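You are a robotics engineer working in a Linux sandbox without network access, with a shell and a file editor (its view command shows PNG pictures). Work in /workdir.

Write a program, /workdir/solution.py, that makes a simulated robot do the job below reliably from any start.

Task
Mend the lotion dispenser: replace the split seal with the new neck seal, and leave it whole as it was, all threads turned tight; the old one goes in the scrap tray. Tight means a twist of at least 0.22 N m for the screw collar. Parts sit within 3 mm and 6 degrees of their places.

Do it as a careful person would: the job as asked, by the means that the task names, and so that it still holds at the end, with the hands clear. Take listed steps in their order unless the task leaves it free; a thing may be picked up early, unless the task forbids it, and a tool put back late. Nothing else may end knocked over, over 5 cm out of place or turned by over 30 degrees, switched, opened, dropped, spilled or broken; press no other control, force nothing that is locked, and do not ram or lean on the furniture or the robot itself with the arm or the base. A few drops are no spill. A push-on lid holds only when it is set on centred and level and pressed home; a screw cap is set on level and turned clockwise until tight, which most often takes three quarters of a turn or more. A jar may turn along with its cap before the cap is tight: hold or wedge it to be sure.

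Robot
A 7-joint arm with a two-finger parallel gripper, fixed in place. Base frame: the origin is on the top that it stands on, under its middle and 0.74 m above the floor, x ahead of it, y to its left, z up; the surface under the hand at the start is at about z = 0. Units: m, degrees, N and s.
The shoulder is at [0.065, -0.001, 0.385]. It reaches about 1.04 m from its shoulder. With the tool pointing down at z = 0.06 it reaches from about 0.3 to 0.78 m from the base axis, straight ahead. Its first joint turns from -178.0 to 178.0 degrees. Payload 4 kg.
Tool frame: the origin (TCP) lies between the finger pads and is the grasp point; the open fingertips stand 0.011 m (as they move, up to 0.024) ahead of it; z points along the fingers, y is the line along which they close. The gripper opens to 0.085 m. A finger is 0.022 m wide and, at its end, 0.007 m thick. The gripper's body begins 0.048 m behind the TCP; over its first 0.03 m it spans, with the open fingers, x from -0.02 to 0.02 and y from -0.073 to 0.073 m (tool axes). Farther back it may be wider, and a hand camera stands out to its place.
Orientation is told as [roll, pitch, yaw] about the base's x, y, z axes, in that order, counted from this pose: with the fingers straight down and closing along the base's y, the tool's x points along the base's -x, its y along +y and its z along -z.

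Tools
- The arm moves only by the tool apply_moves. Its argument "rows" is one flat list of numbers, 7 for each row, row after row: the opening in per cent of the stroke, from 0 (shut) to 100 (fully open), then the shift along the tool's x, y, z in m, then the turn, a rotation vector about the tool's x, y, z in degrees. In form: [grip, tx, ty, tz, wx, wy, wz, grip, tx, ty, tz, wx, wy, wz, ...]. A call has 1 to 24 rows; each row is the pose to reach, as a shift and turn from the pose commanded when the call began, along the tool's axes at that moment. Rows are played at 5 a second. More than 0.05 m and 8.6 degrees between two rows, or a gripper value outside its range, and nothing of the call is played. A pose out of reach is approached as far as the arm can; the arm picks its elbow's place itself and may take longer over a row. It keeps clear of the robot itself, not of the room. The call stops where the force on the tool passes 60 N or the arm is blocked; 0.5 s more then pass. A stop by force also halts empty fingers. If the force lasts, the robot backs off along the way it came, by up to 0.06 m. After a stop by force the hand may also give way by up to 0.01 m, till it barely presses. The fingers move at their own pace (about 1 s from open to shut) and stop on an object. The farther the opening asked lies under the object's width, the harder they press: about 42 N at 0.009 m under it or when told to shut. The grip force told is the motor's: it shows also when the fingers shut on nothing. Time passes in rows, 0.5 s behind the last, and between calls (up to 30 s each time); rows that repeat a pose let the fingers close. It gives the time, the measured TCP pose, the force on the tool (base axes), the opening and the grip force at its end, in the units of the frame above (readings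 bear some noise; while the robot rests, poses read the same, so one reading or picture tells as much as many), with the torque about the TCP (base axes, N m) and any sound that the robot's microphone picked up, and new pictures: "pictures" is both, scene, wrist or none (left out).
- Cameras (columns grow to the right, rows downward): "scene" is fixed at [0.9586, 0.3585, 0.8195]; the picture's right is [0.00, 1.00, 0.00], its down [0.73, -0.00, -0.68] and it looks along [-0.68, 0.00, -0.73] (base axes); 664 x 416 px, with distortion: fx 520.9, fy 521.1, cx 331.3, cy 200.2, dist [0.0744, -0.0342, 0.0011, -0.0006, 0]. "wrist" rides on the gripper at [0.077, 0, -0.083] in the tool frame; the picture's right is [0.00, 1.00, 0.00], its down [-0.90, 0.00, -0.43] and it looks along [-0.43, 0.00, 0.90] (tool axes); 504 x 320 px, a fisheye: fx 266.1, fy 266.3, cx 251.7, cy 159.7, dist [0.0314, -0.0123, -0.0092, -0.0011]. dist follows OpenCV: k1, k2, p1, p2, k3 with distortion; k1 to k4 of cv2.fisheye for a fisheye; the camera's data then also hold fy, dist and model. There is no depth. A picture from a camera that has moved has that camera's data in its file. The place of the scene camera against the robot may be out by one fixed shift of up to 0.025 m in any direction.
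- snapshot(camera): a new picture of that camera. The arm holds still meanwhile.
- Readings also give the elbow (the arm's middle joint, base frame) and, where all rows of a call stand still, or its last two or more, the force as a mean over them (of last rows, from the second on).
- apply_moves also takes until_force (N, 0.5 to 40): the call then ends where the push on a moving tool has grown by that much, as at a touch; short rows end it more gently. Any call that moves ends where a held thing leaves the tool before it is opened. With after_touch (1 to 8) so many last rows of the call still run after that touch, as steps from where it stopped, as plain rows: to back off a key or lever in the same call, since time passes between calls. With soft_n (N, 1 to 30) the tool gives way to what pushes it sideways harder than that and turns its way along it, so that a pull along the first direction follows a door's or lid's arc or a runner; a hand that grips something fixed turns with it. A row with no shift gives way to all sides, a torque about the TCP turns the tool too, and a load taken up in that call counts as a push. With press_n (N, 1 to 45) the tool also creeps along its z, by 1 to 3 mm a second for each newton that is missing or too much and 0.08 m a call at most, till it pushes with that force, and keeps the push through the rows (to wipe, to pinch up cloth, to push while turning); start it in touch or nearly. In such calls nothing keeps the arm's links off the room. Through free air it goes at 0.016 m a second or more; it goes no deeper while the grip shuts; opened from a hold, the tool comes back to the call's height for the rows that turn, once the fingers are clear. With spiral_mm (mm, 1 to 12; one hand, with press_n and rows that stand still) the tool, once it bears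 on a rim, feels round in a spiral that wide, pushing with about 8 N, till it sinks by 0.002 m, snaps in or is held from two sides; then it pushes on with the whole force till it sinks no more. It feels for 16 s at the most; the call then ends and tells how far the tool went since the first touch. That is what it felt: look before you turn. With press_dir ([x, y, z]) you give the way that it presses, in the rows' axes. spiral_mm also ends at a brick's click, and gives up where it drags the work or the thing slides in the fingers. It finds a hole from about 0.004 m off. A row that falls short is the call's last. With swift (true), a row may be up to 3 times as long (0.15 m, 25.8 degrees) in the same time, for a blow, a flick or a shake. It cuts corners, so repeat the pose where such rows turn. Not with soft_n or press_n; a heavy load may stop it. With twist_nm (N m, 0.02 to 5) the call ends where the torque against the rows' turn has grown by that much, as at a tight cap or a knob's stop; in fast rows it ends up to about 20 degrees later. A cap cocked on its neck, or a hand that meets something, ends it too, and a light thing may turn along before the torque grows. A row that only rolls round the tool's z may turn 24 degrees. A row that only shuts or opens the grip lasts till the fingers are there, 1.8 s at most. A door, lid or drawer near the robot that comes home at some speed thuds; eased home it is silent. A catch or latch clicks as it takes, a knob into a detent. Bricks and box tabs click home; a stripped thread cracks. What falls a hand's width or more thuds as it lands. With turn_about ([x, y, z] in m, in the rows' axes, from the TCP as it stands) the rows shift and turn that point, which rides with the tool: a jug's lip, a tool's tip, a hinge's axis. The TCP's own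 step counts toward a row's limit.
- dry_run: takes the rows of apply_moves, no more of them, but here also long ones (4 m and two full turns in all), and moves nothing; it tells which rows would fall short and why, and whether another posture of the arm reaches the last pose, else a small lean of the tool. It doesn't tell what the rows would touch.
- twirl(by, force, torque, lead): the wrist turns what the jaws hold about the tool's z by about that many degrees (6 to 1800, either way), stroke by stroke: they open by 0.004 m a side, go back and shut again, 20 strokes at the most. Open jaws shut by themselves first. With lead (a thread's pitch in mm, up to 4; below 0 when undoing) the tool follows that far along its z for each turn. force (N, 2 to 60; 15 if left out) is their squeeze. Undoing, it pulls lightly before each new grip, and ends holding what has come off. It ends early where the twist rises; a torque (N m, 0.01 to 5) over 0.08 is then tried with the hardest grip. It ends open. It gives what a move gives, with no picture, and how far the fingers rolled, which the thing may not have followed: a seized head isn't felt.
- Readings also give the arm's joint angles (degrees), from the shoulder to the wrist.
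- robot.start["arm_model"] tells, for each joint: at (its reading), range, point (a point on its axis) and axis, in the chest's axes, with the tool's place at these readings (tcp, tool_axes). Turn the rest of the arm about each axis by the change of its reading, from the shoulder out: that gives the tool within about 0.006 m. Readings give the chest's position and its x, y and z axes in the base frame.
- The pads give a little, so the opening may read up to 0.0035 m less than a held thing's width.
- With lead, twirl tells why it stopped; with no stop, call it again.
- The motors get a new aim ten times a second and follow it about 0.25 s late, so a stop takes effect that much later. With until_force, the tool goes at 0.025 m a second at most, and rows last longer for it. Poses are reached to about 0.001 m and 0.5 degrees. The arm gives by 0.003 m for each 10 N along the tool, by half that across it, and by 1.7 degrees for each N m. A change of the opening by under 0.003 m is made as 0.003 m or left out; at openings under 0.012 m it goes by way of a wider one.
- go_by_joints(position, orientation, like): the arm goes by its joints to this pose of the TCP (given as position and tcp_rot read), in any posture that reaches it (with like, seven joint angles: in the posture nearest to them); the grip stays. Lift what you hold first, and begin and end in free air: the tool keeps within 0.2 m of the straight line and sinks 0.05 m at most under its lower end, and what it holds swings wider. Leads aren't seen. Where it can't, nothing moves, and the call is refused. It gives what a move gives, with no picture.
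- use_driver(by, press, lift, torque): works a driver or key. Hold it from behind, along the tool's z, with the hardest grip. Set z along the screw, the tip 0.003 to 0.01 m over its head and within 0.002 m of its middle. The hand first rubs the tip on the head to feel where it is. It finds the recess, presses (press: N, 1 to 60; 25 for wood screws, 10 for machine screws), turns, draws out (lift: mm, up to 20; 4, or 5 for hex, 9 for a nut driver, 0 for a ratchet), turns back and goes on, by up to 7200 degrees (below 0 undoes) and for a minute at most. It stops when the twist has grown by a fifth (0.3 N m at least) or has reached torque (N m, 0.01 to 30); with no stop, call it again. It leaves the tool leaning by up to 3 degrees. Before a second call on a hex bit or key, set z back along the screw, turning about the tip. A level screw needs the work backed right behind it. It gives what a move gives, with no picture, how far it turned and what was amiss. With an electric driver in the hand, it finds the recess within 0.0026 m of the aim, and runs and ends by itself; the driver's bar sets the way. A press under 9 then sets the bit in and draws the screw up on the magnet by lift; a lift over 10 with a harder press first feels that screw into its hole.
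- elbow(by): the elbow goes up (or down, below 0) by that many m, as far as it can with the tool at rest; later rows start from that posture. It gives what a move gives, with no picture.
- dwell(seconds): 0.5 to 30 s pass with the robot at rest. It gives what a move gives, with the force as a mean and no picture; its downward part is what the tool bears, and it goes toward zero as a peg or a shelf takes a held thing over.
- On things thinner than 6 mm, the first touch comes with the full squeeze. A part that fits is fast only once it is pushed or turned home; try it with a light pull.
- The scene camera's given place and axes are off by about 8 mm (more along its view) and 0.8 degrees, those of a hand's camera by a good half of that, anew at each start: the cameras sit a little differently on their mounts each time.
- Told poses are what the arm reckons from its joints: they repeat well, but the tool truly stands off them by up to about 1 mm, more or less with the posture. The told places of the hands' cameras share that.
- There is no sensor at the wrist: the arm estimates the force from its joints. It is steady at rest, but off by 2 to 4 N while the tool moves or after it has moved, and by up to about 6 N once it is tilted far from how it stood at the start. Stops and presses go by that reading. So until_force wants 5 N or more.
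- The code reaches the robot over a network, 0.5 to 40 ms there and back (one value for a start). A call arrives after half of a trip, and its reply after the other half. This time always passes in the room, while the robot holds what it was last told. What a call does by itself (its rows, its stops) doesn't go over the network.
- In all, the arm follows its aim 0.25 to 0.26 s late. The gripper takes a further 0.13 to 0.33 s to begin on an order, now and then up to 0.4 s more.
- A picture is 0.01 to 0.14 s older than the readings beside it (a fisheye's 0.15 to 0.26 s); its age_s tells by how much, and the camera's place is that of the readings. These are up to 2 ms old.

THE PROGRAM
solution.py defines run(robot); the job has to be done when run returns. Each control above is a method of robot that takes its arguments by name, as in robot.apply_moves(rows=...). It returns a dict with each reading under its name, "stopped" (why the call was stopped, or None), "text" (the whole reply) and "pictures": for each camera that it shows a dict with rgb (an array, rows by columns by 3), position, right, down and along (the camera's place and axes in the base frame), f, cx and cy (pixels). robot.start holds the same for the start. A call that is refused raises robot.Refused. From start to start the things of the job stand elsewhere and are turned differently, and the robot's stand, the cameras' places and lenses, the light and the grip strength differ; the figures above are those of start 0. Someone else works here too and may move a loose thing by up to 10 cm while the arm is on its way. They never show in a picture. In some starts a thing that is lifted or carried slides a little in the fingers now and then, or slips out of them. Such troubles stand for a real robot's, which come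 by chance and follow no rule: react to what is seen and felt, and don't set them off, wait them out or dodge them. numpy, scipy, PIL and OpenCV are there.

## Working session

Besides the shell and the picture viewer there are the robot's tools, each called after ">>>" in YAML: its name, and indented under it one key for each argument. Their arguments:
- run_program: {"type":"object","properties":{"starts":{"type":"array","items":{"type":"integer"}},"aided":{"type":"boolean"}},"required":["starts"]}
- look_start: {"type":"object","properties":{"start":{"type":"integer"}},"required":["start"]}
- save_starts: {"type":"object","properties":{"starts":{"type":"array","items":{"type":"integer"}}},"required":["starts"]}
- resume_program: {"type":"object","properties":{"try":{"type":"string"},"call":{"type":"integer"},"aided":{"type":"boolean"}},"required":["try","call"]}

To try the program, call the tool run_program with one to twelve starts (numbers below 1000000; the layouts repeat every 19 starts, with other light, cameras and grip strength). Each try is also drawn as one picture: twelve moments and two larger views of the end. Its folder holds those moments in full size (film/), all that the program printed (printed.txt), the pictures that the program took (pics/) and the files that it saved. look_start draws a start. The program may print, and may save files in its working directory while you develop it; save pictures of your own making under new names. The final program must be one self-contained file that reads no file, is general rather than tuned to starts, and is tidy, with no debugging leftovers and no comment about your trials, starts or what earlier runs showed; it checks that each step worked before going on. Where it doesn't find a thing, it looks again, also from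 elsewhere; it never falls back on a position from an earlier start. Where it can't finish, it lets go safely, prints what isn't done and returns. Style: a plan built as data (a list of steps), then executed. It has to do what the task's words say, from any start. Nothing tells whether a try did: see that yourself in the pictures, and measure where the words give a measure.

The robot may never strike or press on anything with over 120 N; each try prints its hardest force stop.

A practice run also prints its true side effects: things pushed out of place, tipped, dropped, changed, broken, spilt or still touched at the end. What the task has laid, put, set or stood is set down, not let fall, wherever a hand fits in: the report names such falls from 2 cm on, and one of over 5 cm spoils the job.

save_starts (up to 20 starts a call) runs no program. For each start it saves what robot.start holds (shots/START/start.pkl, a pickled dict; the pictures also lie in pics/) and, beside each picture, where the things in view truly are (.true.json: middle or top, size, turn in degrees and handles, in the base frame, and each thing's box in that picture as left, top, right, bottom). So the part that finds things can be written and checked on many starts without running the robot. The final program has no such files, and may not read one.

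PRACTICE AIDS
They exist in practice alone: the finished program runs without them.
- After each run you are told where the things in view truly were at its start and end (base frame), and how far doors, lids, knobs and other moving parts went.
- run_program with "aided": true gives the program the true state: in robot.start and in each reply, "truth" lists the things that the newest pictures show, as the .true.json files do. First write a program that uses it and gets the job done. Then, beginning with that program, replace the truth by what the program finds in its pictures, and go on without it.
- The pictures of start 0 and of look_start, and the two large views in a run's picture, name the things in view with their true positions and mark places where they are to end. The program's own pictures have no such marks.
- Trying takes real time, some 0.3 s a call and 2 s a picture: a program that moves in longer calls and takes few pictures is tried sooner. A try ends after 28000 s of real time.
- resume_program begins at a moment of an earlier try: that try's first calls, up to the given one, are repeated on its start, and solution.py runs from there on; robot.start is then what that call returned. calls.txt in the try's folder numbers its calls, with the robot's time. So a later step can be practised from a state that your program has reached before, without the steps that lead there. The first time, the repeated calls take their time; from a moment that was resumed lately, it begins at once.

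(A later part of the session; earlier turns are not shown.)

```bash
cd /workdir && cat src/c_arm.py src/c_grip.py src/b_room.py src/z_dev.py lg.sh
```

```text
# ---------------------------------------------------------------- the arm

SHOULDER, UPPER_ARM, FOREARM, HAND_LENGTH = np.array([0.06, 0, 0.385]), 0.4207, 0.3144, 0.3095
DOWN = np.diag([1.0, -1.0, -1.0])  # fingers down, camera on the +x side
STROKE = 0.085


class Trouble(Exception):
    """Something did not go as it should."""


class OutOfReach(Trouble):
    """The arm has fallen short of a pose."""


class Lost(Trouble):
    """A thing has been looked for everywhere in vain."""


def bearing(point):
    return heading(point - SHOULDER)


def overhead(point, z, facing):
    return Pose([point[0], point[1], z], turn(UP * facing) @ DOWN)


def wrist_roll(hand):
    """The last joint's angle at a pose with the elbow up, or None where the arm does not reach."""
    wrist = hand.p - HAND_LENGTH * hand.axis - SHOULDER
    span = np.linalg.norm(wrist)
    if not 0.262 < span < 0.705 or np.hypot(*wrist[:2]) < 0.18:
        return None
    side, along = unit(np.cross(UP, wrist)), (UPPER_ARM ** 2 + span ** 2 - FOREARM ** 2) / (2 * span)
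    elbow = unit(wrist) * along + np.cross(unit(wrist), side) * np.sqrt(UPPER_ARM ** 2 - along ** 2)
    if angle_between(wrist - elbow, hand.axis) > 112:
        return None
    hinge = np.cross(wrist - elbow, hand.axis)
    hinge = hand.R.T @ (hinge if hinge @ side >= 0 else -hinge)
    return np.degrees(np.arctan2(hinge[0], -hinge[1]))


class Arm:
    """Moves the hand, keeps the last readings and takes pictures."""

    def __init__(self, robot):
        self.robot, self.opening, self.heard = robot, STROKE, ''
        self.cameras = {'scene': Camera(), 'wrist': Camera()}
        self.note(robot.start)

    def note(self, reply, aim=None):
        """Takes in a reply. Rows count from the commanded pose, so that is tracked beside the measured one."""
        self.reply, self.stopped, self.width = reply, reply.get('stopped') or '', reply['width']
        self.heard += str(reply.get('heard', ''))
        self.hand = Pose(reply['position'], Rotation.from_euler('xyz', reply['tcp_rot'], degrees=True).as_matrix()
                         @ turn(UP * 180) @ DOWN)
        self.fell_short = any('out of reach' in key for key in reply)
        if aim is None or self.stopped or self.fell_short:
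            aim = self.hand
        elif np.linalg.norm(reply['contact_force']) < 6:
            error = aim.inverse() * self.hand
            gain = 0.3 if np.linalg.norm(error.p) < 0.0015 else 1
            aim = aim * Pose(gain * error.p, turn(gain * turn_of(error.R)))
        self.aim = aim

    def call(self, control, **arguments):
        try:
            return getattr(self.robot, control)(**arguments)
        except self.robot.Refused as refusal:
            raise Trouble(f'{control} was refused: {refusal}')

    def rows(self, poses):
        steps = [self.aim.inverse() * pose for pose in poses]
        return [float(x) for s in steps for x in (100 * self.opening / STROKE, *s.p, *turn_of(s.R))]

    def play(self, poses, **options):
        self.note(self.call('apply_moves', rows=self.rows(poses), **options), None if 'press_n' in options else poses[-1])

    def path(self, start, goal, step=0.035, roll=None):
        """Poses on the straight way between two, turning the way round that keeps the wrist in its range."""
        def split(pose):
            lean = swing(-UP, pose.axis)
            facing = heading((lean.T @ pose.R)[:, 0])
            return facing, turn(-UP * facing) @ turn_of(lean)
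        (facing0, lean0), (facing1, lean1) = split(start), split(goal)
        roll = self.reply['joint angles'][6] if roll is None else roll
        before = roll + wrap(facing0 - bearing(start.p) - roll) + bearing(start.p)
        spin_by = wrap(facing1 - bearing(goal.p)) + bearing(goal.p) - before
        if abs(wrap(spin_by)) < 30:
            spin_by = wrap(spin_by)
        count = max(np.linalg.norm(goal.p - start.p) / step, (abs(spin_by) + np.linalg.norm(lean1 - lean0)) / 8, 1)
        return [Pose(start.p + s * (goal.p - start.p),
                     turn(UP * (facing0 + s * spin_by)) @ turn(lean0 + s * (lean1 - lean0)) @ DOWN)
                for s in np.linspace(0, 1, int(np.ceil(count)) + 1)[1:]]

    @property
    def gripping(self):
        return self.reply['grip_force'] > 1 and self.width > 0.012

    def follow(self, goal, step, **options):
        """Goes straight toward a pose. Where the grip has given way for a moment, goes on if the thing is still held."""
        for _ in range(6):
            poses = self.path(self.aim, goal, step)
            for row in range(0, len(poses), 20):
                self.play(poses[row:row + 20], **options)
                if self.stopped or self.fell_short:
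                    break
            if 'left the tool' not in self.stopped:
                return
            self.wait(1)
            if not self.gripping:
                break
        raise Trouble('it has slipped out of the fingers')

    def move(self, goal, step=0.035):
        """Goes through free air."""
        if np.linalg.norm(goal.p - self.aim.p) < 0.0003 and goal.turn_to(self.aim) < 0.3:
            return
        for _ in range(2):
            self.follow(goal, step)
            if self.stopped:
                raise Trouble(self.stopped)
            if not self.fell_short:
                return
        if np.linalg.norm(self.hand.p - goal.p) > 0.006 or goal.turn_to(self.hand) > 4:
            raise OutOfReach('the arm does not reach there')

    def feel(self, goal, force=8, step=0.008):
        """Goes slowly until a touch, and gives how far short of the goal that was."""
        self.follow(goal, step, until_force=force)
        return np.linalg.norm(self.hand.p - goal.p)

    def back_off(self, by):
        self.move(self.aim.shifted(-by * self.aim.axis), 0.02)

    def rise(self, by, step=0.02):
        self.move(self.aim.shifted(by * UP), step)

    def jaws(self, opening):
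        if opening != self.opening:
            self.opening = opening
            self.play([self.aim] * 2)

    def twirl(self, **arguments):
        self.note(self.call('twirl', **arguments))

    def settle(self, goal):
        """Goes by the joints to a pose, with the elbow up and the wrist in the middle of its range."""
        angles = Rotation.from_matrix(goal.R @ DOWN @ turn(UP * 180)).as_euler('xyz', degrees=True)
        self.note(self.call('go_by_joints', position=goal.p.tolist(), orientation=angles.tolist(),
                            like=[float(bearing(goal.p)), 15, 0, 90, 0, 75, 0]))

    def wait(self, seconds):
        self.note(self.call('dwell', seconds=seconds), self.aim)

    def look(self, camera='wrist'):
        """A picture, taken once the arm is at rest."""
        self.wait(0.5)
        picture = self.call('snapshot', camera=camera)['pictures'][camera]
        view = View(picture, self.cameras[camera], self.hand if camera == 'wrist' else None, self.width)
        if view.camera.grey is None:
            view.learn_grey()
        return view


# ---------------------------------------------------------------- ways to grip

# For each part: the stretch of its axis where it may be gripped and the middle of a plain grip, the height of the
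# TCP in that grip, its width there, the opening that clears it and the opening that holds it.
Part = namedtuple('Part', 'low high middle tcp width open shut')
PARTS = {
    'head': Part(0.0, 0.020, 0.012, 0.0265, 0.026, 0.050, 0.0),
    'collar': Part(0.0, 0.028, 0.019, 0.029, 0.056, 0.075, 0.0),
    'pump': Part(0.003, 0.027, 0.018, 0.033, 0.022, 0.050, 0.0),
    'old seal': Part(0.006, 0.0156, 0.012, 0.0298, 0.045, 0.057, 0.039),
    'new seal': Part(0.006, 0.0156, 0.012, 0.0298, 0.045, 0.057, 0.040),
}
APPROACH, TIP_ROOM, MOST_LEAN = 0.045, 0.002, 66

# A pose in which a part may be let go: on what, how far the hand may lean there, and how far above it at the most.
Stop = namedtuple('Stop', 'where pose lean drop')
Grips = namedtuple('Grips', 'p R cost family')


@lru_cache
def grips(name):
    """All hand poses, in a part's frame, whose pads close across its axis. A round part's are not spun about it."""
    part, skin = PARTS[name], SKINS[name]
    tip, line = fingertip(part.width), np.arange(part.low, part.high, MM)[:, None] * UP
    shifts = np.mgrid[-15:16:3, 0:1, -6:1:3].reshape(3, -1).T * MM

    def contact(points):
        inside = np.minimum(0.011 - abs(points[..., 0]), tip - points[..., 2])
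        return ramp(inside, 0, 0.004).sum(-1)

    plain, found = Pose(part.tcp * UP, DOWN), []
    ways = [(twist, lean) for twist in (range(-180, 180, 15) if name == 'head' else [0]) for lean in range(-180, 180, 5)]
    for family, (twist, lean) in enumerate(ways):
        hold = plain.turned(turn(UP * twist) @ turn(Y * lean), part.middle * UP)
        firm = np.minimum(contact(hold.local(line) - shifts[:, None]) / contact(plain.local(line)), 1)
        x, y, z = np.moveaxis(hold.local(skin) - shifts[:, None], -1, 0)
        hit = (z < -0.042) | (abs(y) > part.width / 2 + 0.002) & (abs(x) < 0.0135) & (z < tip + 0.0025)
        found += [(hold.apply(shift), hold.R, 60 * (1 - share) + np.linalg.norm(shift) / MM + min(abs(twist), 30), family)
                  for shift, share in zip(shifts[~hit.any(1)], firm[~hit.any(1)]) if share > 0.33]
    return Grips(*map(np.array, zip(*found)))


@lru_cache
def hand_corners(name):
    """The outermost points of the hand, open and shut on a part, in the tool frame."""
    points = np.vstack([hand_points(opening) for opening in (PARTS[name].open, PARTS[name].width)])
    points = points[:, :3] + (points[:, 3:] - MM) * unit(points[:, :3] * [1, 1, 0])
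    return points[ConvexHull(points).vertices]


def lean_and_room(name, pose, p, R):
    """For holds on a part at a pose: how far the hand leans, and how high its lowest point is over the table."""
    up = pose.R[2] @ R
    lowest = pose.p[2] + p @ pose.R[2] + (up @ hand_corners(name).T).min(-1)
    return np.degrees(np.arccos(np.clip(-up[..., 2], -1, 1))), lowest


def lean_cost(lean):
    return lean * (1 + lean / 40)


def awkwardness(hand, points, obstacles):
    """What a hand pose costs for the wrist's range and for want of room; infinite where it cannot be."""
    back = hand.shifted(-APPROACH * hand.axis)
    rolls = [wrist_roll(pose) for pose in (hand, back, hand.shifted(0.12 * UP))]
    if None in rolls or max(map(abs, rolls)) > 166:
        return np.inf
    aside = min(gap(pose, points, obstacles)[0] for pose in (hand, back))
    return abs(rolls[0]) / 15 + 1000 * max(0.015 - aside, 0) if aside > 0 else np.inf


def hand_for(name, stop, hold, obstacles, further=lambda hand: 0):
    """The best hand pose that has a part at a stop in a given hold, and its cost, with what further costs it has."""
    lean, room = lean_and_room(name, stop.pose, hold.p, hold.R)
    drop = max(TIP_ROOM - room, 0)
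    if lean > stop.lean + 8 or drop > stop.drop + 0.003:
        return np.inf, None
    hands, points = [(stop.pose * hold).shifted(drop * UP)], hand_points(PARTS[name].open)
    if name != 'head' or stop.where != 'bottle':
        pivot = middle(name, stop.pose)
        ahead = bearing(pivot) - 90 - heading(hands[0].R[:, 1])
        hands = [hands[0].turned(turn(UP * (ahead + angle)), pivot) for angle in range(-180, 180, 15)]
    best = np.inf, None
    for cost, hand in sorted(((awkwardness(hand, points, obstacles), hand) for hand in hands), key=first):
        if cost < best[0]:
            best = min(best, (cost + further(hand), hand), key=first)
    return best[0] + lean_cost(lean) + 4 * drop / MM, best[1]


def spun_poses(name, pose):
    """The poses that a part has as well as this one, since it is round."""
    if name == 'head':
        return [pose]
    level = unit(np.cross(UP, pose.axis)) if 4 < pose.tilt < 176 else turn(UP * bearing(pose.p)) @ Y
    return [squared(name, pose, level) * Pose(R=turn(UP * angle)) for angle in range(0, 360, 15)]


def squared(name, pose, y):
    """A round part's pose, spun about its axis so that its y lies along a direction."""
    x = unit(np.cross(y, pose.axis))
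    return pose if name == 'head' else Pose(pose.p, np.column_stack([x, np.cross(pose.axis, x), pose.axis]))


def plan_grip(name, pose, around, stop, around_stop, near=None):
    """The cheapest hand pose that takes a part at a pose and can bring it to a stop, and its cost."""
    ways, points = grips(name), hand_points(PARTS[name].open)
    lean, room = lean_and_room(name, stop.pose, ways.p, ways.R)
    drop = np.maximum(TIP_ROOM - room, 0)
    at_best = lean_cost(lean) + 4 * drop / MM
    base = np.where((lean <= stop.lean) & (drop <= stop.drop), ways.cost + at_best, np.inf)
    options = []
    for spun in spun_poses(name, pose):
        lean, room = lean_and_room(name, spun, ways.p, ways.R)
        bound = np.where((lean <= MOST_LEAN) & (room >= TIP_ROOM), base + lean_cost(lean), np.inf)
        order = np.argsort(bound)[:np.isfinite(bound).sum()]
        options += [(bound[i], i, spun) for i in order[np.unique(ways.family[order], return_index=True)[1]]]
    best, at_stop = (np.inf, None), {}
    for bound, i, spun in sorted(options, key=first):
        if bound >= best[0]:
            break
        hold = Pose(ways.p[i], ways.R[i])
        cost = bound + awkwardness(spun * hold, points, around)
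        if near:
            cost += (spun * hold).turn_to(near) / 6
        if cost < best[0]:
            if i not in at_stop:
                at_stop[i] = hand_for(name, stop, hold, around_stop)[0] - at_best[i]
            cost += at_stop[i]
        if cost < best[0]:
            best = cost, spun * hold
    return best


# ---------------------------------------------------------------- the room

def block(x, y, z, gap):
    """Points on the faces of a box."""
    axes = [np.linspace(*side, max(2, int(np.ceil((side[1] - side[0]) / gap)) + 1)) for side in (x, y, z)]
    points = np.stack(np.meshgrid(*axes), -1).reshape(-1, 3)
    return points[np.any((points == points.min(0)) | (points == points.max(0)), axis=1)]


@lru_cache
def hand_points(opening):
    """The hand's surface in the tool frame: x, y, z and the room that each point wants."""
    tip, half = fingertip(opening), opening / 2
    finger = [(block((-0.011, 0.011), (half, half + 0.007), (tip - 0.04, tip), 0.006), 0.001),
              (block((-0.013, 0.013), (half + 0.007, half + 0.018), (tip - 0.045, tip - 0.019), 0.009), 0.003)]
    pieces = finger + [(points * [1, -1, 1], room) for points, room in finger]
    pieces += [(block((-0.02, 0.02), (-0.073, 0.073), (-0.078, -0.045), 0.016), 0.006),
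               (block((0.04, 0.087), (-0.025, 0.025), (-0.115, -0.08), 0.016), 0.007),
               (np.vstack([ring(52, z, 12) for z in range(-334, -70, 25)]), 0.008)]
    return np.vstack([np.c_[points, np.full(len(points), room)] for points, room in pieces])


SHOULDER_TOP = 0.115


class Room:
    """Where the things are, and where the table has been seen bare."""
    CELL = 0.005

    def __init__(self):
        self.poses, self.blocked = {}, []
        self.cells = np.moveaxis(np.mgrid[-200:200, -200:200, 0:1][..., 0], 0, 2) * self.CELL
        self.bare = np.zeros(self.cells.shape[:2], np.uint8)

    def bodies(self, *but):
        return [Body(name, pose) for name, pose in self.poses.items() if name not in but]

    def index(self, points):
        return tuple(np.clip(np.round(np.atleast_2d(points)[:, :2] / self.CELL).astype(int) + 200, 0, 399).T)

    def note_table(self, view):
        """Wide, even, grey stretches of a picture are bare table."""
        light = cv2.GaussianBlur(view.light, (0, 0), 0.8)
        slope = np.hypot(cv2.Sobel(light, cv2.CV_32F, 1, 0), cv2.Sobel(light, cv2.CV_32F, 0, 1)) / 8
        grey = np.linalg.norm(cv2.GaussianBlur(view.chroma, (0, 0), 1.5) - view.camera.grey, axis=2) < 0.08
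        plain = np.uint8(grey & (slope < 0.025) & (light > np.percentile(light, 75) - 0.8))
        count, labels, stats, _ = cv2.connectedComponentsWithStats(cv2.morphologyEx(plain, cv2.MORPH_OPEN, disc(5)))
        wide = (stats[:, cv2.CC_STAT_AREA] > 9000) & (np.arange(count) > 0)
        pixels = view.project(self.cells)
        steep = np.linalg.norm(self.cells - view.eye.p, axis=2) < 2.2 * view.eye.p[2]
        if view.eye.p[2] > 0.25:
            self.bare |= (sample(np.float32(wide[labels]), pixels) > 0.5) & view.shows(pixels) & steep

    def footprint(self, *but):
        mask = np.zeros_like(self.bare)
        for name, pose in self.poses.items():
            if name not in but:
                mask[self.index(pose.apply(SKINS[name]))] = 1
        return mask

    def table(self):
        """The stretch of table around the bottle that is bare or holds known things only."""
        known = cv2.morphologyEx(self.bare | cv2.dilate(self.footprint(), disc(4)), cv2.MORPH_OPEN, disc(2))
        _, labels = cv2.connectedComponents(known)
        table = np.uint8(labels == labels[self.index(self.poses['bottle'].p)])
        count, labels, stats, _ = cv2.connectedComponentsWithStats(1 - table)
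        return table | (stats[:, cv2.CC_STAT_AREA] < 250)[labels]

    def obstacles(self, *but):
        """The known things, and a steep bank on all that is not known to be table."""
        inward = cv2.distanceTransform(1 - self.table(), cv2.DIST_L2, 5) * self.CELL
        bank = (inward > 0) & (inward < 0.3)
        bank[1::2], bank[:, 1::2] = False, False
        points = [self.cells[bank] + np.minimum(1.4 * inward[bank], 0.27)[:, None] * UP]
        return cKDTree(np.vstack(points + [p.apply(SKINS[n]) for n, p in self.poses.items() if n not in but]))

    def around(self, name, pose):
        """All that the hand must keep off while it has a part at this pose: not what that is stacked on."""
        stacked = [other for other, at in self.poses.items()
                   if other not in ('bottle', 'tray') and np.linalg.norm((at.p - pose.p)[:2]) < 0.012 < pose.p[2] - 0.08]
        return self.obstacles(name, *stacked)

    def free_spot(self, name, near, radius):
        """The bare spot nearest to a point that has the given room around it, or the roomiest one."""
        room = cv2.distanceTransform(self.table() & (1 - self.footprint(name)), cv2.DIST_L2, 5) * self.CELL
        out = np.linalg.norm(self.cells - SHOULDER * [1, 1, 0], axis=2)
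        cost = np.linalg.norm(self.cells - near * [1, 1, 0], axis=2) + 8 * np.maximum(radius - room, 0)
        cost += 8 * np.maximum(abs(out - 0.46) - 0.12, 0)
        for point in self.blocked:
            cost += np.linalg.norm(self.cells - point * [1, 1, 0], axis=2) < radius
        return self.cells[np.unravel_index(cost.argmin(), cost.shape)]

    def sightings(self, name, view):
        """Where and how a lost part may lie, on the table or on the bottle's shoulder, going by one view."""
        colour = view.colour(SHAPES[name][0].colour).copy()
        for other, pose in self.poses.items():
            if SHAPES[other][0].colour in (SHAPES[name][0].colour, 'cream' if name == 'pump' else None):
                colour[silhouette(view, pose.apply(SKINS[other]))] = 0
        shoulder = np.zeros_like(self.bare)
        shoulder[self.index(self.poses['bottle'].apply(SKINS['bottle']))] = 1
        groups = []
        for level, top in ((0, cv2.dilate(self.table(), disc(1)) & (1 - shoulder)), (SHOULDER_TOP, shoulder)):
            spots = self.cells[top > 0] + (level + 0.012) * UP
            spots = spots[view.sees(spots) & (sample(colour, view.project(spots[:, None]))[:, 0] > 0.5)]
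            if len(spots) > 3:
                low, high = spots.min(0) - 0.04, spots.max(0) + 0.04
                cells = np.moveaxis(np.mgrid[low[0]:high[0]:0.0025, low[1]:high[1]:0.0025, 0:1][..., 0], 0, 2) + level * UP
                flat = cells.reshape(-1, 3) + 0.012 * UP
                mask = ((top[self.index(flat)] > 0) & view.sees(flat)).reshape(cells.shape[:2])
                groups += likely_poses(name, sample(colour, view.project(cells + 0.012 * UP)) * mask, cells)
        return groups


def gap(hand, points, obstacles):
    """How much more room than they want these points of the hand have, at the least."""
    world = hand.apply(points[:, :3])
    distance = np.minimum(obstacles.query(world, distance_upper_bound=0.06)[0], 0.06)
    return np.min(distance - points[:, 3]), np.min(world[:, 2] - points[:, 3])


# ======== dev wrapper ========
import pickle, time, traceback, builtins
_f = open('dev.txt', 'w'); LOG = []; TRUTH = {}; STATE = {}
NAME = {'pump head': 'head', 'screw collar': 'collar', 'lotion pump': 'pump', 'split seal': 'old seal', 'neck seal': 'new seal'}
def dprint(*a):
    _f.write(' '.join(map(str, a)) + '\n'); _f.flush()
def print(*a):
    dprint('>>', *a); builtins.print(*a)
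def r1(x, k=1): return np.round(np.array(x, float), k).tolist()
def centre_of(name, pose):
    s = SKINS[name]; return pose.apply((s.min(0) + s.max(0)) / 2 if name != 'head' else np.array([0.0195, 0, 0.011]))
def versus(name, pose):
    t = TRUTH.get(name)
    if not t: return ''
    return f"err {r1((centre_of(name, pose) - t['centre']) * 1000)} tilt {pose.tilt:.1f}/{t['tilt']}" + (f" yaw {wrap(pose.yaw - t['yaw']):.1f}" if name == 'head' else '')
_call = Arm.call
def call(self, control, **k):
    r = _call(self, control, **k); STATE['n'] = STATE.get('n', 0) + 1
    for t in r.get('truth', []): TRUTH[NAME.get(t['name'], t['name'])] = t
    if control == 'snapshot':
        job = STATE['job']
        LOG.append(dict(tag=f"{STATE.get('step','')} {sys._getframe(2).f_code.co_name if sys._getframe(2).f_code.co_name != 'look' else sys._getframe(3).f_code.co_name}", cam=k['camera'], pic=r['pictures'][k['camera']], p=self.hand.p, R=self.hand.R, truth=r.get('truth'), width=self.width, held=job.held,
                        hold=(job.hold.p, job.hold.R) if job.held else None, mount=(self.cameras['wrist'].mount.p, self.cameras['wrist'].mount.R), grey=self.cameras[k['camera']].grey,
                        poses={n: (p.p, p.R) for n, p in job.room.poses.items()}, call=STATE['n']))
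    elif 'position' in r:
        extra = {x: r[x] for x in r if x in ('heard', 'fingers rolled') or 'reach' in x or 'first touch' in x}
        if r['stopped'] or extra: dprint('    #%d' % STATE['n'], r['t'], control, (r['stopped'] or '')[:60], extra, r['position'], r['contact_force'], r['width'])
    return r
Arm.call = call
import sys
def traced(cls, name, show):
    f = getattr(cls, name)
    def g(self, *a, **k):
        out = f(self, *a, **k); dprint('   ', name, show(self, a, out)); return out
    setattr(cls, name, g); return g
traced(Job, 'measure', lambda s, a, o: f'[{len(LOG)-1}] {a[0]} {o[1]:.2f} {r1(o[0].p*1000)} {versus(a[0], o[0])}')
traced(Job, 'check_hold', lambda s, a, o: f'[{len(LOG)-1}] {s.held} in hand {r1(s.hold.inverse().p*1000)} {r1(turn_of(DOWN @ s.hold.R))} sc {STATE.get("sc",0):.2f} w {s.arm.width} f {s.arm.reply["grip_force"]} {versus(s.held, s.arm.hand * s.hold.inverse())}')
traced(Job, 'refit', lambda s, a, o: f'{a[0]} {o[1]:.2f} {r1(o[0].p*1000)} tilt {o[0].tilt:.1f} yaw {o[0].yaw:.1f}' + (f" true {TRUTH['bulk lotion bottle']['centre'][:2]} {TRUTH['bulk lotion bottle']['yaw']}" if a[0] in ('bottle', 'neck') and 'bulk lotion bottle' in TRUTH else ''))
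for _n in ('lower', 'feel_in', 'snap_on'): traced(Job, _n, lambda s, a, o: f'{o*1000:.1f}')
traced(Job, 'calibrate', lambda s, a, o: f"{o} {r1(s.arm.cameras['wrist'].mount.p*1000)} {r1(turn_of(s.arm.cameras['wrist'].mount.R),2)} spout {s.spout_turn:.1f}")
def _h(h): return f"lean {angle_between(h.axis,-UP):.0f}{'U' if h.R[2,0]>0 else 'D'} roll {wrist_roll(h) or 0:.0f} at {r1(h.p*1000,0)}"
traced(Job, 'choose_grip', lambda s, a, o: f'{a[0]} {_h(o)}')
traced(Job, 'choose_stop', lambda s, a, o: f'{o[0].where} tilt {o[0].pose.tilt:.0f} {_h(o[1])}')
traced(Job, 'inspect', lambda s, a, o: f'[{len(LOG)-1}] #{STATE["n"]} {a[0]} {o} ' + (f'{r1(s.room.poses[a[0]].p*1000)} tilt {s.room.poses[a[0]].tilt:.0f} {versus(a[0], s.room.poses[a[0]])}' if o else f'{r1(a[1][0].p*1000)}'))
traced(Job, 'change_posture', lambda s, a, o: '')
traced(Job, 'recover', lambda s, a, o: f'#{STATE["n"]} held {s.held} {r1(s.arm.hand.p*1000,0)}')
_best_fit = best_fit
def best_fit(*a, **k):
    out = _best_fit(*a, **k); STATE['sc'] = max(out[1], STATE.get('sc', 0)); return out
_ch = Job.check_hold
def check_hold(self):
    STATE['sc'] = 0; _ch(self)
Job.check_hold = check_hold
_init = Job.__init__
def init(self, robot):
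    _init(self, robot); STATE['job'] = self
Job.__init__ = init
def labelled(label, step, args):
    def g(job, *a):
        STATE['step'] = ' '.join(a)[:12] or label[:8]; dprint(f'== {label} #{STATE.get("n",0)} t={job.arm.reply["t"]}'); step(job, *a)
    return label, g, args
PLAN = [labelled(*e) for e in PLAN]
_run = run
def run(robot):
    t0 = time.process_time()
    try: _run(robot)
    except Exception: dprint(traceback.format_exc()); builtins.print(traceback.format_exc()[-600:])
    finally:
        dprint('cpu', round(time.process_time() - t0), 'calls', STATE.get('n'))
        pickle.dump(LOG, open('log.pkl', 'wb'))
#!/bin/bash
# lg.sh run "from-pattern" "to-pattern"
sed -n "/$2/,/$3/p" runs/$1/dev.txt | grep -v '^    refit' | sed 's/stopped in row/row/; s/the force on the tool changed by as much[ a-z]*/touch/; s/apply_moves//; s/the tool went since the first touch/went/' | cut -c1-${4:-190}
```

```bash
cd /workdir && cat src/a_vis.py
```

```text
from collections import namedtuple
from contextlib import suppress
from functools import lru_cache
from operator import itemgetter

import cv2
import numpy as np
from scipy.spatial import ConvexHull, cKDTree
from scipy.spatial.transform import Rotation

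MM = 0.001
X, Y, UP = np.eye(3)
first = itemgetter(0)


# ---------------------------------------------------------------- geometry

def turn(vector):
    """Rotation matrix of a rotation vector in degrees."""
    return Rotation.from_rotvec(np.array(vector, float), degrees=True).as_matrix()


def turn_of(matrix):
    return Rotation.from_matrix(matrix).as_rotvec(degrees=True)


def unit(v):
    return v / np.maximum(np.linalg.norm(v, axis=-1, keepdims=True), 1e-12)


def wrap(angle):
    return (angle + 180) % 360 - 180


def heading(v):
    return np.degrees(np.arctan2(v[1], v[0]))


def angle_between(a, b):
    return np.degrees(np.arctan2(np.linalg.norm(np.cross(a, b)), np.dot(a, b)))


def swing(a, b):
    """The least rotation that takes direction a to direction b."""
    axis = np.cross(a, b)
    if np.linalg.norm(axis) < 1e-9:
        axis = np.cross(a, X if abs(a[0]) < 0.9 else Y)
    return turn(unit(axis) * angle_between(a, b))


def spin(r, z, phi):
    """Points at radius r and height z, turned by phi (radians) about the z axis."""
    r, z, phi = np.broadcast_arrays(r, z, phi)
    return np.c_[r * np.cos(phi), r * np.sin(phi), z]


class Pose:
    """A rigid placement: rotation R, then shift p."""

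    def __init__(self, p=(0, 0, 0), R=np.eye(3)):
        self.p, self.R = np.array(p, float), np.array(R, float)

    def __mul__(self, other):
        return Pose(self.apply(other.p), self.R @ other.R)

    def inverse(self):
        return Pose(-self.p @ self.R, self.R.T)

    def apply(self, points):
        return points @ self.R.T + self.p

    def local(self, points):
        return (points - self.p) @ self.R

    def shifted(self, by):
        return Pose(self.p + by, self.R)

    def turned(self, R, about):
        return Pose(about + R @ (self.p - about), R @ self.R)

    def turn_to(self, other):
        return np.linalg.norm(turn_of(self.R.T @ other.R))

    @property
    def axis(self):
        return self.R[:, 2]

    @property
    def tilt(self):
        return angle_between(self.axis, UP)

    @property
    def yaw(self):
        return heading(self.R[:, 0])


def upright(p, z=None, yaw=0.0):
    return Pose([p[0], p[1], p[2] if z is None else z], turn(UP * yaw))


# ---------------------------------------------------------------- shapes of the things

class Lathe:
    """A solid of revolution, or one spread out into a rounded block.
    The outline is (radius, height) in mm, counter-clockwise."""
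    CELL = 0.25 * MM

    def __init__(self, outline, colour, place=Pose(), spread=(0, 0), rims=True):
        self.outline, self.spread = np.array(outline, float) * MM, np.array(spread, float) * MM
        self.colour, self.place, self.rims = colour, place, rims
        side = np.roll(self.outline, -1, 0) - self.outline
        self.normals = unit(np.c_[side[:, 1], -side[:, 0]])
        self.low = self.outline[:, 1].min() - 2 * MM
        cells = (self.outline - [0, self.low]) / self.CELL
        mask = np.zeros((int(cells[:, 1].max()) + 8, int(cells[:, 0].max()) + 8), np.uint8)
        cv2.fillPoly(mask, [np.round(cells).astype(np.int32)], 1)
        self.mask = cv2.erode(mask, np.ones((5, 5), np.uint8)) > 0

    def contains(self, points):
        q = self.place.local(points)
        flat = np.maximum(abs(q[..., :2]) - self.spread, 0)
        column, row = np.hypot(flat[..., 0], flat[..., 1]) / self.CELL, (q[..., 2] - self.low) / self.CELL
        return self.mask[np.clip(row + 0.5, 0, self.mask.shape[0] - 1).astype(int),
                         np.clip(column + 0.5, 0, self.mask.shape[1] - 1).astype(int)]

    def around(self, r, z, gap):
        """Points on the rim (r, z), and the direction in which each faces."""
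        a, b = self.spread
        knots = np.cumsum([0] + [2 * b, np.pi * r / 2, 2 * a, np.pi * r / 2] * 2)
        s = np.linspace(0, knots[-1], max(8, int(knots[-1] / gap)), endpoint=False)
        phi = np.interp(s, knots, np.array([0, 0, 1, 1, 2, 2, 3, 3, 4]) * np.pi / 2)
        x = np.interp(s, knots, [a, a, a, -a, -a, -a, -a, a, a])
        y = np.interp(s, knots, [-b, b, b, b, b, -b, -b, -b, -b])
        return spin(r, z, phi) + np.c_[x, y, 0 * s], phi

    def edges(self, eye, gap):
        """Edge points facing an eye: place, tangent, outward normal, and whether it is outline."""
        eye = self.place.local(eye)
        found = [np.zeros((0, 10))]
        for i, (r, z) in enumerate(self.outline):
            before, after = self.normals[i - 1], self.normals[i]
            if r > 0 and self.rims:
                at, phi = self.around(r, z, gap)
                a, b = (np.sum(spin(*n, phi) * (eye - at), 1) > 0 for n in (before, after))
                convex = before[0] * after[1] > before[1] * after[0]
                keep = (a != b) & convex | a & b & (before @ after < 0.7)
                found.append(np.c_[at, spin(1, 0, phi + np.pi / 2), spin(*(before + after), phi), a != b][keep])
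            r2, z2 = self.outline[(i + 1) % len(self.outline)]
            if after[0] > 0.2 and not self.spread.any():
                cos = (after[0] * r - after[1] * (eye[2] - z)) / (after[0] * np.hypot(*eye[:2]) + 1e-12)
                count = int(np.hypot(r2 - r, z2 - z) / gap + 0.5)
                if abs(cos) < 1 and count:
                    s = np.tile((np.arange(count) + 0.5) / count, 2)
                    phi = np.arctan2(eye[1], eye[0]) + np.arccos(cos) * np.repeat([1, -1], count)
                    found.append(np.c_[spin(r + s * (r2 - r), z + s * (z2 - z), phi),
                                       unit(spin(r2 - r, z2 - z, phi)), spin(*after, phi), s > 0])
        e = np.vstack(found)
        return self.place.apply(e[:, :3]), e[:, 3:6] @ self.place.R.T, e[:, 6:9] @ self.place.R.T, e[:, 9] > 0

    def skin(self, gap):
        """Points all over the surface."""
        rims = [np.linspace(a, b, int(np.linalg.norm(b - a) / gap) + 1, endpoint=False)
                for a, b in zip(self.outline, np.roll(self.outline, -1, 0))]
        (a, b), top = self.spread, self.outline[self.outline[:, 0] == 0, 1].max(initial=0)
        lid = np.mgrid[-a:a:gap, -b:b:gap, 0:1].reshape(3, -1).T + top * UP
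        return self.place.apply(np.vstack([self.around(r, z, gap)[0] for r, z in np.vstack(rims)] + [lid]))


def rod(a, b, radius, colour, rims=True):
    """A round bar between two points given in mm."""
    a, b = np.array(a, float), np.array(b, float)
    length = np.linalg.norm(b - a)
    place = Pose(a * MM, swing(UP, unit(b - a)))
    return Lathe([(0, 0), (radius, 0), (radius, length), (0, length)], colour, place, rims=rims)


SEAL = [(14.1, 0), (18, 0), (18, 6), (22.8, 6), (22.8, 15.6), (14.1, 15.6)]
SQUEEZED_SEAL = [(12.4, 0), (16, 0), (16, 6), (20.1, 6), (20.1, 15.6), (12.4, 15.6)]
SHAPES = {
    'head': [Lathe([(0, 12), (5, 12), (5, 0), (12.9, 0), (12.9, 19.8), (12.3, 21.7), (0, 21.7)], 'green'),
             rod((10, 0, 16.5), (43.2, 0, 16.3), 3.9, 'green', rims=False),
             rod((43.2, 0, 16.3), (50.8, 0, 10.3), 3.9, 'green')],
    'collar': [Lathe([(25, 0), (27.6, 0), (28.3, 28), (11.8, 28), (11.8, 26), (25, 26)], 'green')],
    'pump': [Lathe([(0, -95), (4, -95), (4, -49), (13, -37), (13, 0), (22, 0), (22, 3), (10.7, 3), (10.7, 26.8),
                    (5, 26.8), (5, 33.5), (7.6, 33.5), (7.6, 35.5), (5, 35.5), (5, 47), (0, 47)], 'white')],
    'old seal': [Lathe(SEAL, 'black')],
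    'new seal': [Lathe(SEAL, 'red')],
    'squeezed old seal': [Lathe(SQUEEZED_SEAL, 'black', spread=(2.6, 0))],
    'squeezed new seal': [Lathe(SQUEEZED_SEAL, 'red', spread=(2.6, 0))],
    'stand': [Lathe([(0, 0), (34.5, 0), (34.5, 4), (20, 4), (20, 102), (14, 102), (14, 4), (0, 4)], 'blue')],
    'neck': [Lathe([(19, 110), (23, 110), (23, 133), (19, 133)], 'cream')],
    'bottle': [Lathe([(0, 5), (20, 5), (20, 95), (18.5, 103), (14, 109), (8, 113.5), (0, 115)], 'cream', spread=(45, 35))],
    'nest': [Lathe([(1, 0), (12, 0), (12, 20), (1, 20)], 'blue', spread=(67, 57))],
    'tray': [Lathe([(0, 0), (9, 0), (12, 22), (9.5, 22), (7, 4), (0, 4)], 'yellow', spread=(43, 33))],
}
SKINS = {name: np.vstack([piece.skin(0.004) for piece in shape]) for name, shape in SHAPES.items()}

# The directions of each part that may point up when it rests on a level top.
RESTS = {
    'head': [UP, (-0.2, 1, 0), (-0.2, -1, 0), -UP],
    'collar': [UP, X, -UP],
    'pump': [(1, 0, 0.19)],
    'old seal': [UP, X, -UP],
    'new seal': [UP, X, -UP],
}


def resting(name, up, spot, yaw=0.0):
    """The pose of a part that rests with its middle over a spot and the given direction up."""
    R = turn(UP * yaw) @ swing(unit(np.array(up, float)), UP)
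    skin = SKINS[name] @ R.T
    return Pose(spot - np.r_[skin.mean(0)[:2], skin[:, 2].min()], R)


def middle(name, pose):
    return pose.apply(SKINS[name].mean(0))


# ---------------------------------------------------------------- pictures

def ramp(x, low, high):
    return np.clip((x - low) / (high - low), 0, 1)


class Camera:
    """What is learnt of one camera: how it sits on its mount, and how it shows the grey table."""

    def __init__(self):
        self.mount, self.grey = Pose(), None


class View:
    """One picture, with where the hand was when it was taken."""

    def __init__(self, picture, camera, hand=None, opening=0.085):
        self.camera, self.hand, self.opening = camera, hand, opening
        self.fisheye, self.dist = picture['model'] == 'fisheye', np.array(picture['dist'], float)
        self.focal, self.centre = np.array([picture['f'], picture['fy']]), np.array([picture['cx'], picture['cy']])
        axes = np.column_stack([picture['right'], picture['down'], picture['along']])
        self.told = Pose(picture['position'], Rotation.from_matrix(axes).as_matrix())
        rgb = np.asarray(picture['rgb']).astype(np.float32)
        self.size = np.array(rgb.shape[1::-1])
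        self.tone = np.sqrt(cv2.GaussianBlur(rgb, (0, 0), 0.6) + 10)
        log = np.log(cv2.GaussianBlur(rgb, (0, 0), 0.9) + 6)
        self.light = log.mean(2)
        self.chroma = log[..., [0, 2]] - log[..., [1]]
        self.maps = {}

    @property
    def eye(self):
        return self.told * self.camera.mount

    def learn_grey(self):
        self.camera.grey = np.median(self.chroma[self.light > np.median(self.light)], axis=0)

    def colour(self, name):
        """How much each pixel looks like that colour, from 0 to 1."""
        if name not in self.maps:
            a, b = np.moveaxis(self.chroma - self.camera.grey, 2, 0)
            light = self.light - np.percentile(self.light, 75)
            self.maps[name] = np.float32({
                'green': lambda: ramp(-a - 1.5 * np.maximum(b, 0) - 0.3 * np.minimum(b, 0), 0.1, 0.3) * ramp(-a, 0.05, 0.15),
                'red': lambda: ramp(a + 0.4 * np.minimum(b, 0), 0.2, 0.45),
                'yellow': lambda: ramp(-b, 0.42, 0.62) * ramp(a, 0, 0.08) * ramp(-a - 0.5 * b, -0.1, 0.05),
                'blue': lambda: ramp(b - a, 0.1, 0.2) * ramp(b, 0, 0.06) * ramp(-light, 0.1, 0.3),
                'black': lambda: ramp(-light, 0.6, 0.95) * ramp(-np.hypot(a, b), -0.4, -0.25),
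                'cream': lambda: ramp(-b, 0.04, 0.1) * ramp(b, -0.4, -0.3) * ramp(a, -0.12, -0.05) * ramp(light, -0.5, -0.25),
                'white': lambda: ramp(cv2.morphologyEx(self.light, cv2.MORPH_TOPHAT, disc(16)), 0.08, 0.2)
                * ramp(light, -0.05, 0.12) * ramp(-np.hypot(a, b), -0.14, -0.08),
            }[name]())
        return self.maps[name]

    def project(self, points, eye=None):
        x, y, z = np.moveaxis((eye or self.eye).local(points), -1, 0)
        k = self.dist
        if self.fisheye:
            r = np.maximum(np.hypot(x, y), 1e-12)
            angle = np.arctan2(r, z)
            scale = angle * np.polyval(np.r_[k[::-1], 1], np.minimum(angle, 1.3) ** 2) / r
            flat = x * scale, y * scale
        else:
            x, y = x / np.maximum(z, 1e-3), y / np.maximum(z, 1e-3)
            r2 = np.minimum(x * x + y * y, 1.0)
            scale = 1 + r2 * (k[0] + r2 * (k[1] + r2 * k[4]))
            flat = (x * scale + 2 * k[2] * x * y + k[3] * (r2 + 2 * x * x),
                    y * scale + 2 * k[3] * x * y + k[2] * (r2 + 2 * y * y))
        return self.centre + self.focal * np.stack(flat, -1)

    def on_level(self, pixels, z):
        """Where the rays through these pixels meet the level z."""
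        matrix = np.array([[self.focal[0], 0, self.centre[0]], [0, self.focal[1], self.centre[1]], [0, 0, 1]])
        undistort = cv2.fisheye.undistortPoints if self.fisheye else cv2.undistortPoints
        flat = undistort(np.array(pixels, float).reshape(-1, 1, 2), matrix, self.dist).reshape(-1, 2)
        ray = np.c_[flat, np.ones(len(flat))] @ self.eye.R.T
        return self.eye.p + ray * ((z - self.eye.p[2]) / np.minimum(ray[:, 2], -1e-3))[:, None]

    def shows(self, pixels, margin=3):
        return np.all((pixels > margin) & (pixels < self.size - 1 - margin), axis=-1)

    def sees(self, points):
        """Whether far points are in the picture and not behind the fingers."""
        shown = self.shows(self.project(points), 8)
        if self.hand is None:
            return shown
        ray = self.eye.p + unit(points - self.eye.p)[:, None] * np.linspace(0.07, 0.15, 12)[:, None]
        return shown & ~self.in_fingers(ray).any(1)

    def in_fingers(self, points):
        x, y, z = np.moveaxis(self.hand.local(points), -1, 0)
        tip, half = fingertip(self.opening), self.opening / 2
        pad = (abs(x) < 0.0125) & (abs(y) > half - 0.001) & (abs(y) < half + 0.010) & (z < tip + 0.001)
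        link = (abs(x) < 0.015) & (abs(y) > half + 0.002) & (abs(y) < half + 0.02 + 0.9 * (tip - 0.02 - z)) & (z < tip - 0.016)
        return pad | link | (abs(x) < 0.021) & (abs(y) < 0.075) & (z < tip - 0.043) & ((abs(y) > half - 0.004) | (z < -0.046))


def sample(image, pixels):
    pixels = np.float32(pixels)
    return cv2.remap(image, pixels[..., 0], pixels[..., 1], cv2.INTER_LINEAR, borderMode=cv2.BORDER_REPLICATE)


def fingertip(opening):
    """How far the fingertips stand ahead of the TCP at this opening."""
    return np.sqrt(0.0575 ** 2 - (0.037 - (0.085 - opening) / 2) ** 2) - 0.033


# ---------------------------------------------------------------- fitting shapes to pictures

class Body:
    """A thing at a pose. slack: how far it may be off, in mm along and degrees about the given axes."""

    def __init__(self, name, pose, slack=(0,) * 6, axes=np.eye(3), pivot=(0, 0, 0)):
        self.name, self.shape, self.start, self.axes = name, SHAPES[name], pose, axes
        self.slack, self.offset, self.pivot = np.array(slack, float), np.zeros(6), pose.apply(np.array(pivot, float))

    def at(self, offset):
        return self.start.turned(turn(self.axes @ offset[3:]), self.pivot).shifted(self.axes @ offset[:3] * MM)

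    @property
    def pose(self):
        return self.at(self.offset)

    def contains(self, points):
        local = self.pose.local(points)
        return np.any([piece.contains(local) for piece in self.shape], axis=0)


RAY_STEPS = np.r_[np.arange(1, 12, 1.0), np.arange(12, 40, 2.0), np.arange(40, 170, 5.0)][:, None] * MM


class Trace:
    """The edges that a body should show in a view."""

    def __init__(self, view, body, others=(), spacing=3.0):
        pose, eye = body.pose, view.eye.p
        gap = spacing * np.linalg.norm(pose.p - eye) / view.focal[0]
        at, along, out, outline = (np.concatenate(e) for e in zip(*(s.edges(pose.local(eye), gap) for s in body.shape)))
        world = pose.apply(at)
        pixels = view.project(world)
        toward = eye - world
        ray = world[:, None] + unit(toward)[:, None] * np.minimum(RAY_STEPS, np.linalg.norm(toward, axis=1)[:, None, None])
        own = ~body.contains(ray).any(1) & (world[:, 2] > -2 * MM)
        seen = own & view.shows(pixels)
        for other in others:
            if other is not body:
                seen &= ~other.contains(ray).any(1)
        if view.hand is not None:
            seen &= ~view.in_fingers(ray).any(1)
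        self.share = seen.sum() / max(own.sum(), 1)
        self.at, self.pixels, world = at[seen], pixels[seen], world[seen]
        tangent = unit(view.project(world + along[seen] @ pose.R.T * 1e-4) - self.pixels)
        normal = np.c_[tangent[:, 1], -tangent[:, 0]]
        outward = out[seen] @ pose.R.T * 1e-4
        self.normal = normal * np.sign(np.sum(normal * (view.project(world + outward) - self.pixels), 1) + 1e-12)[:, None]
        self.outline = outline[seen]
        self.view, self.body = view, body

    def across(self, image, offsets):
        return sample(image, self.pixels[:, None] + self.normal[:, None] * np.asarray(offsets, float)[:, None])

    def contrast(self, offsets):
        """Edge strength along each normal."""
        step = self.across(self.view.tone, offsets + 0.6) - self.across(self.view.tone, offsets - 0.6)
        return np.sqrt(np.mean(step ** 2, axis=2))

    def coloured(self, offsets):
        """Whether the body's colour lies just inside each place on its outline."""
        colour = self.body.shape[0].colour
        if colour in ('white', 'cream'):
            return np.ones((len(self.at), len(offsets)))
        return np.where(self.outline[:, None], self.across(self.view.colour(colour), offsets - 2), 1)

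    def score(self):
        """The share of the outline that the picture bears out."""
        if self.outline.sum() < 8:
            return 0.0
        if self.body.name == 'tray':
            inside, outside = self.across(self.view.colour('yellow'), [-2.5, 2.5])[self.outline].T
            return float(np.mean(inside * (1 - outside)))
        strength = self.contrast(np.arange(-3, 3.1, 0.5))
        near = strength[:, 4:9].max(1)
        sharp = ramp(near, 0.1, 0.25) * ramp(near / (strength.max(1) + 1e-6), 0.6, 0.95)
        return float(np.mean((sharp * self.coloured(np.array([-0.5, 0.5])).max(1))[self.outline]))

    def pull(self, reach):
        """For each point, how far along its normal the picture's edge lies, and how sure that is."""
        offsets = np.linspace(-1, 1, 41) * (2.5 * reach + 1)
        strength = self.contrast(offsets)
        crest = (strength[:, 1:-1] >= strength[:, :-2]) & (strength[:, 1:-1] > strength[:, 2:])
        a, b, c = strength[:, :-2], strength[:, 1:-1], strength[:, 2:]
        place = offsets[1:-1] + (offsets[1] - offsets[0]) * 0.5 * (a - c) / np.minimum(a - 2 * b + c, -1e-9) * crest
        weight = crest * b ** 2 / (b ** 2 + 0.3 ** 2) * np.sqrt(b) * np.exp(-0.5 * (place / reach) ** 2)
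        weight *= 0.1 + 0.9 * self.coloured(offsets[1:-1])
        total = weight.sum(1) + 1e-9
        mean = (weight * place).sum(1) / total
        spread = (weight * (place - mean[:, None]) ** 2).sum(1) / total
        return mean, total / (total + 0.25) / (spread + 0.3 + 0.15 * reach ** 2)


def fit(bodies, views, reaches=(3, 2, 1.5, 1, 0.8, 0.8), calibrate=False):
    """Moves the bodies, within their slack, till their edges lie on those in the views."""
    movers = [b for b in bodies if b.slack.any()]
    camera = views[0].camera
    slack = np.concatenate([b.slack for b in movers] + [np.array([6, 6, 6, 1, 1, 1]) * calibrate])
    free, mount = slack > 0, np.r_[camera.mount.p / MM, turn_of(camera.mount.R)]
    nudges = np.eye(6) * 0.05
    for reach in reaches:
        state = np.concatenate([b.offset for b in movers] + [mount])
        normal = np.diag(1 / np.maximum(slack, 1e-6) ** 2)
        right = -normal @ state
        for view in views:
            for i, body in enumerate(movers):
                trace = Trace(view, body, bodies)
                if len(trace.at) < 5:
                    continue
                miss, weight = trace.pull(reach)
                slope = np.zeros((len(miss), len(slack)))
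                for k in np.flatnonzero(body.slack):
                    moved = view.project(body.at(body.offset + nudges[k]).apply(trace.at))
                    slope[:, 6 * i + k] = np.sum((moved - trace.pixels) * trace.normal, 1) / 0.05
                for k in range(6 * calibrate):
                    m = mount + nudges[k]
                    moved = view.project(body.pose.apply(trace.at), view.told * Pose(m[:3] * MM, turn(m[3:])))
                    slope[:, k - 6] = np.sum((moved - trace.pixels) * trace.normal, 1) / 0.05
                normal += slope.T @ (slope * weight[:, None]) / 4
                right += slope.T @ (weight * miss) / 4
        state[free] += np.linalg.solve(normal[np.ix_(free, free)], right[free])
        for i, body in enumerate(movers):
            body.offset = state[6 * i:6 * i + 6]
        if calibrate:
            mount = state[-6:]
            camera.mount = Pose(mount[:3] * MM, turn(mount[3:]))


def match(body, views, others=()):
    """How well a body is borne out, over the views that show enough of it."""
    traces = [Trace(view, body, others) for view in views]
    traces = [t for t in traces if t.share > 0.25]
    return np.average([t.score() for t in traces], weights=[t.share for t in traces]) if traces else 0.0


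def best_fit(guesses, views, others=(), reaches=(4, 3, 2, 1.5, 1, 0.8, 0.8)):
    """Fits each guess and gives the best of them with its score."""
    for body in guesses:
        fit([body, *others], views, reaches)
    return max(((body, match(body, views, others)) for body in guesses), key=lambda pair: pair[1])


def ring(radius, z, count=8):
    return spin(radius * MM, z * MM, np.arange(count) * 2 * np.pi / count)


# Colours that an upright thing shows (weight above 0) or does not show (below 0) around its axis.
PROBES = {
    'dispenser': [('green', 1, ring(18, 138)), ('green', 1, ring(6, 189)), ('green', -1, ring(48, 120)),
                  ('green', -1, ring(30, 215)), ('blue', 2, ring(78, 12, 16))],
    'stand': [('blue', 1, ring(27, 4)), ('blue', 1, ring(10, 45)), ('blue', 1, ring(17, 100)),
              ('blue', -1, ring(48, 0)), ('blue', -1, ring(33, 102))],
    'tray': [('yellow', 1, ring(38, 15, 12)), ('yellow', 1, ring(18, 4)), ('yellow', -2, ring(78, 10, 16))],
    'new seal': [('red', 2, ring(18, 14, 12)), ('red', -1, ring(3, 8)), ('red', -2, ring(33, 8, 12))],
}


def probe(name, views, places):
    """Ranks places on the table by how much they look like a thing in the views that show them."""
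    total, count = 0, 0
    for view in views:
        shown = view.sees(places + PROBES[name][0][2].mean(0))
        count += shown
        for colour, weight, points in PROBES[name]:
            total += weight * shown * sample(view.colour(colour), view.project(places[:, None] + points)).mean(1)
    return total / np.maximum(count, 1) * (1 - 0.15 / np.maximum(count, 1))


def candidates(name, views, least):
    """Likely places of an upright thing, the likeliest first."""
    colour, _, points = PROBES[name][0]
    places = [np.zeros((0, 3))]
    for view in views:
        pixels = np.argwhere(view.colour(colour) > 0.5)[:, ::-1]
        if len(pixels):
            places.append(view.on_level(pixels, points[0, 2]) * [1, 1, 0])
    places = np.unique(np.round(np.vstack(places) / 0.004), axis=0)
    near = np.mgrid[-4:5:4, -4:5:4, 0:1].reshape(3, -1).T
    places = np.unique((places[:, None] + near).reshape(-1, 3), axis=0) * 0.004
    places = places[(np.linalg.norm(places, axis=1) < 1.0) & (np.linalg.norm(places, axis=1) > 0.15)]
    if not len(places):
        return []
    scores = np.concatenate([probe(name, views, part) for part in np.array_split(places, len(places) // 8000 + 1)])
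    found = []
    while len(found) < 4 and scores.max() > least:
        found.append(places[scores.argmax()])
        scores[np.linalg.norm(places - found[-1], axis=1) < 0.05] = -np.inf
    return found


def silhouette(view, skin):
    """The pixels that a thing with these surface points covers, and a margin."""
    mask = np.zeros(view.size[::-1], np.uint8)
    pixels = view.project(skin)
    pixels = np.round(pixels[view.shows(pixels, 0)]).astype(int)
    mask[pixels[:, 1], pixels[:, 0]] = 1
    reach = 0.003 * view.focal[0] / np.linalg.norm(skin - view.eye.p, axis=1).min()
    return cv2.dilate(mask, disc(int(reach) + 1)) > 0


def disc(radius):
    return cv2.getStructuringElement(cv2.MORPH_ELLIPSE, (2 * radius + 1,) * 2)


def likely_poses(name, chart, cells):
    """Lays a part's footprints over a chart of its colour. For each place that looks like the part,
    gives the poses that it may have there."""
    size, ways, scores = np.linalg.norm(cells[1, 0] - cells[0, 0]), [], []
    for up in RESTS[name]:
        for yaw in range(0, 360, 360 if name != 'head' and abs(up[2]) == 1 else 10):
            marks = np.zeros((81, 81), np.uint8)
            skin = resting(name, up, np.zeros(3), yaw).apply(SKINS[name])
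            marks[tuple(np.round(skin[:, :2] / size).astype(int).T + 40)] = 1
            inside = cv2.morphologyEx(marks, cv2.MORPH_CLOSE, np.ones((2, 2), np.uint8))
            covered, spilt = (cv2.filter2D(chart, -1, np.float32(kernel), borderType=cv2.BORDER_CONSTANT)
                              for kernel in (inside, cv2.dilate(inside, disc(5)) - inside))
            ways.append((up, yaw))
            scores.append(np.float16(covered / (inside.sum() + spilt)).ravel())
    scores, spots, groups = np.array(scores), cells.reshape(-1, 3), []
    top = scores.max(0)
    while len(groups) < 4 and top.max() > 0.2:
        near = np.flatnonzero(np.linalg.norm(spots - spots[top.argmax()], axis=1) < 0.05)
        local, poses = scores[:, near], []
        for way in np.argsort(-local.max(1)):
            pose = resting(name, ways[way][0], spots[near[local[way].argmax()]], ways[way][1])
            if local[way].max() > 0.7 * top.max() and all(unlike(name, pose, other) for other in poses):
                poses.append(pose)
        groups.append(poses[:6])
        top[near] = 0
    return groups


def unlike(name, a, b):
    return angle_between(a.axis, b.axis) > 45 or name == 'head' and angle_between(a.R[:, 0], b.R[:, 0]) > 45
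```

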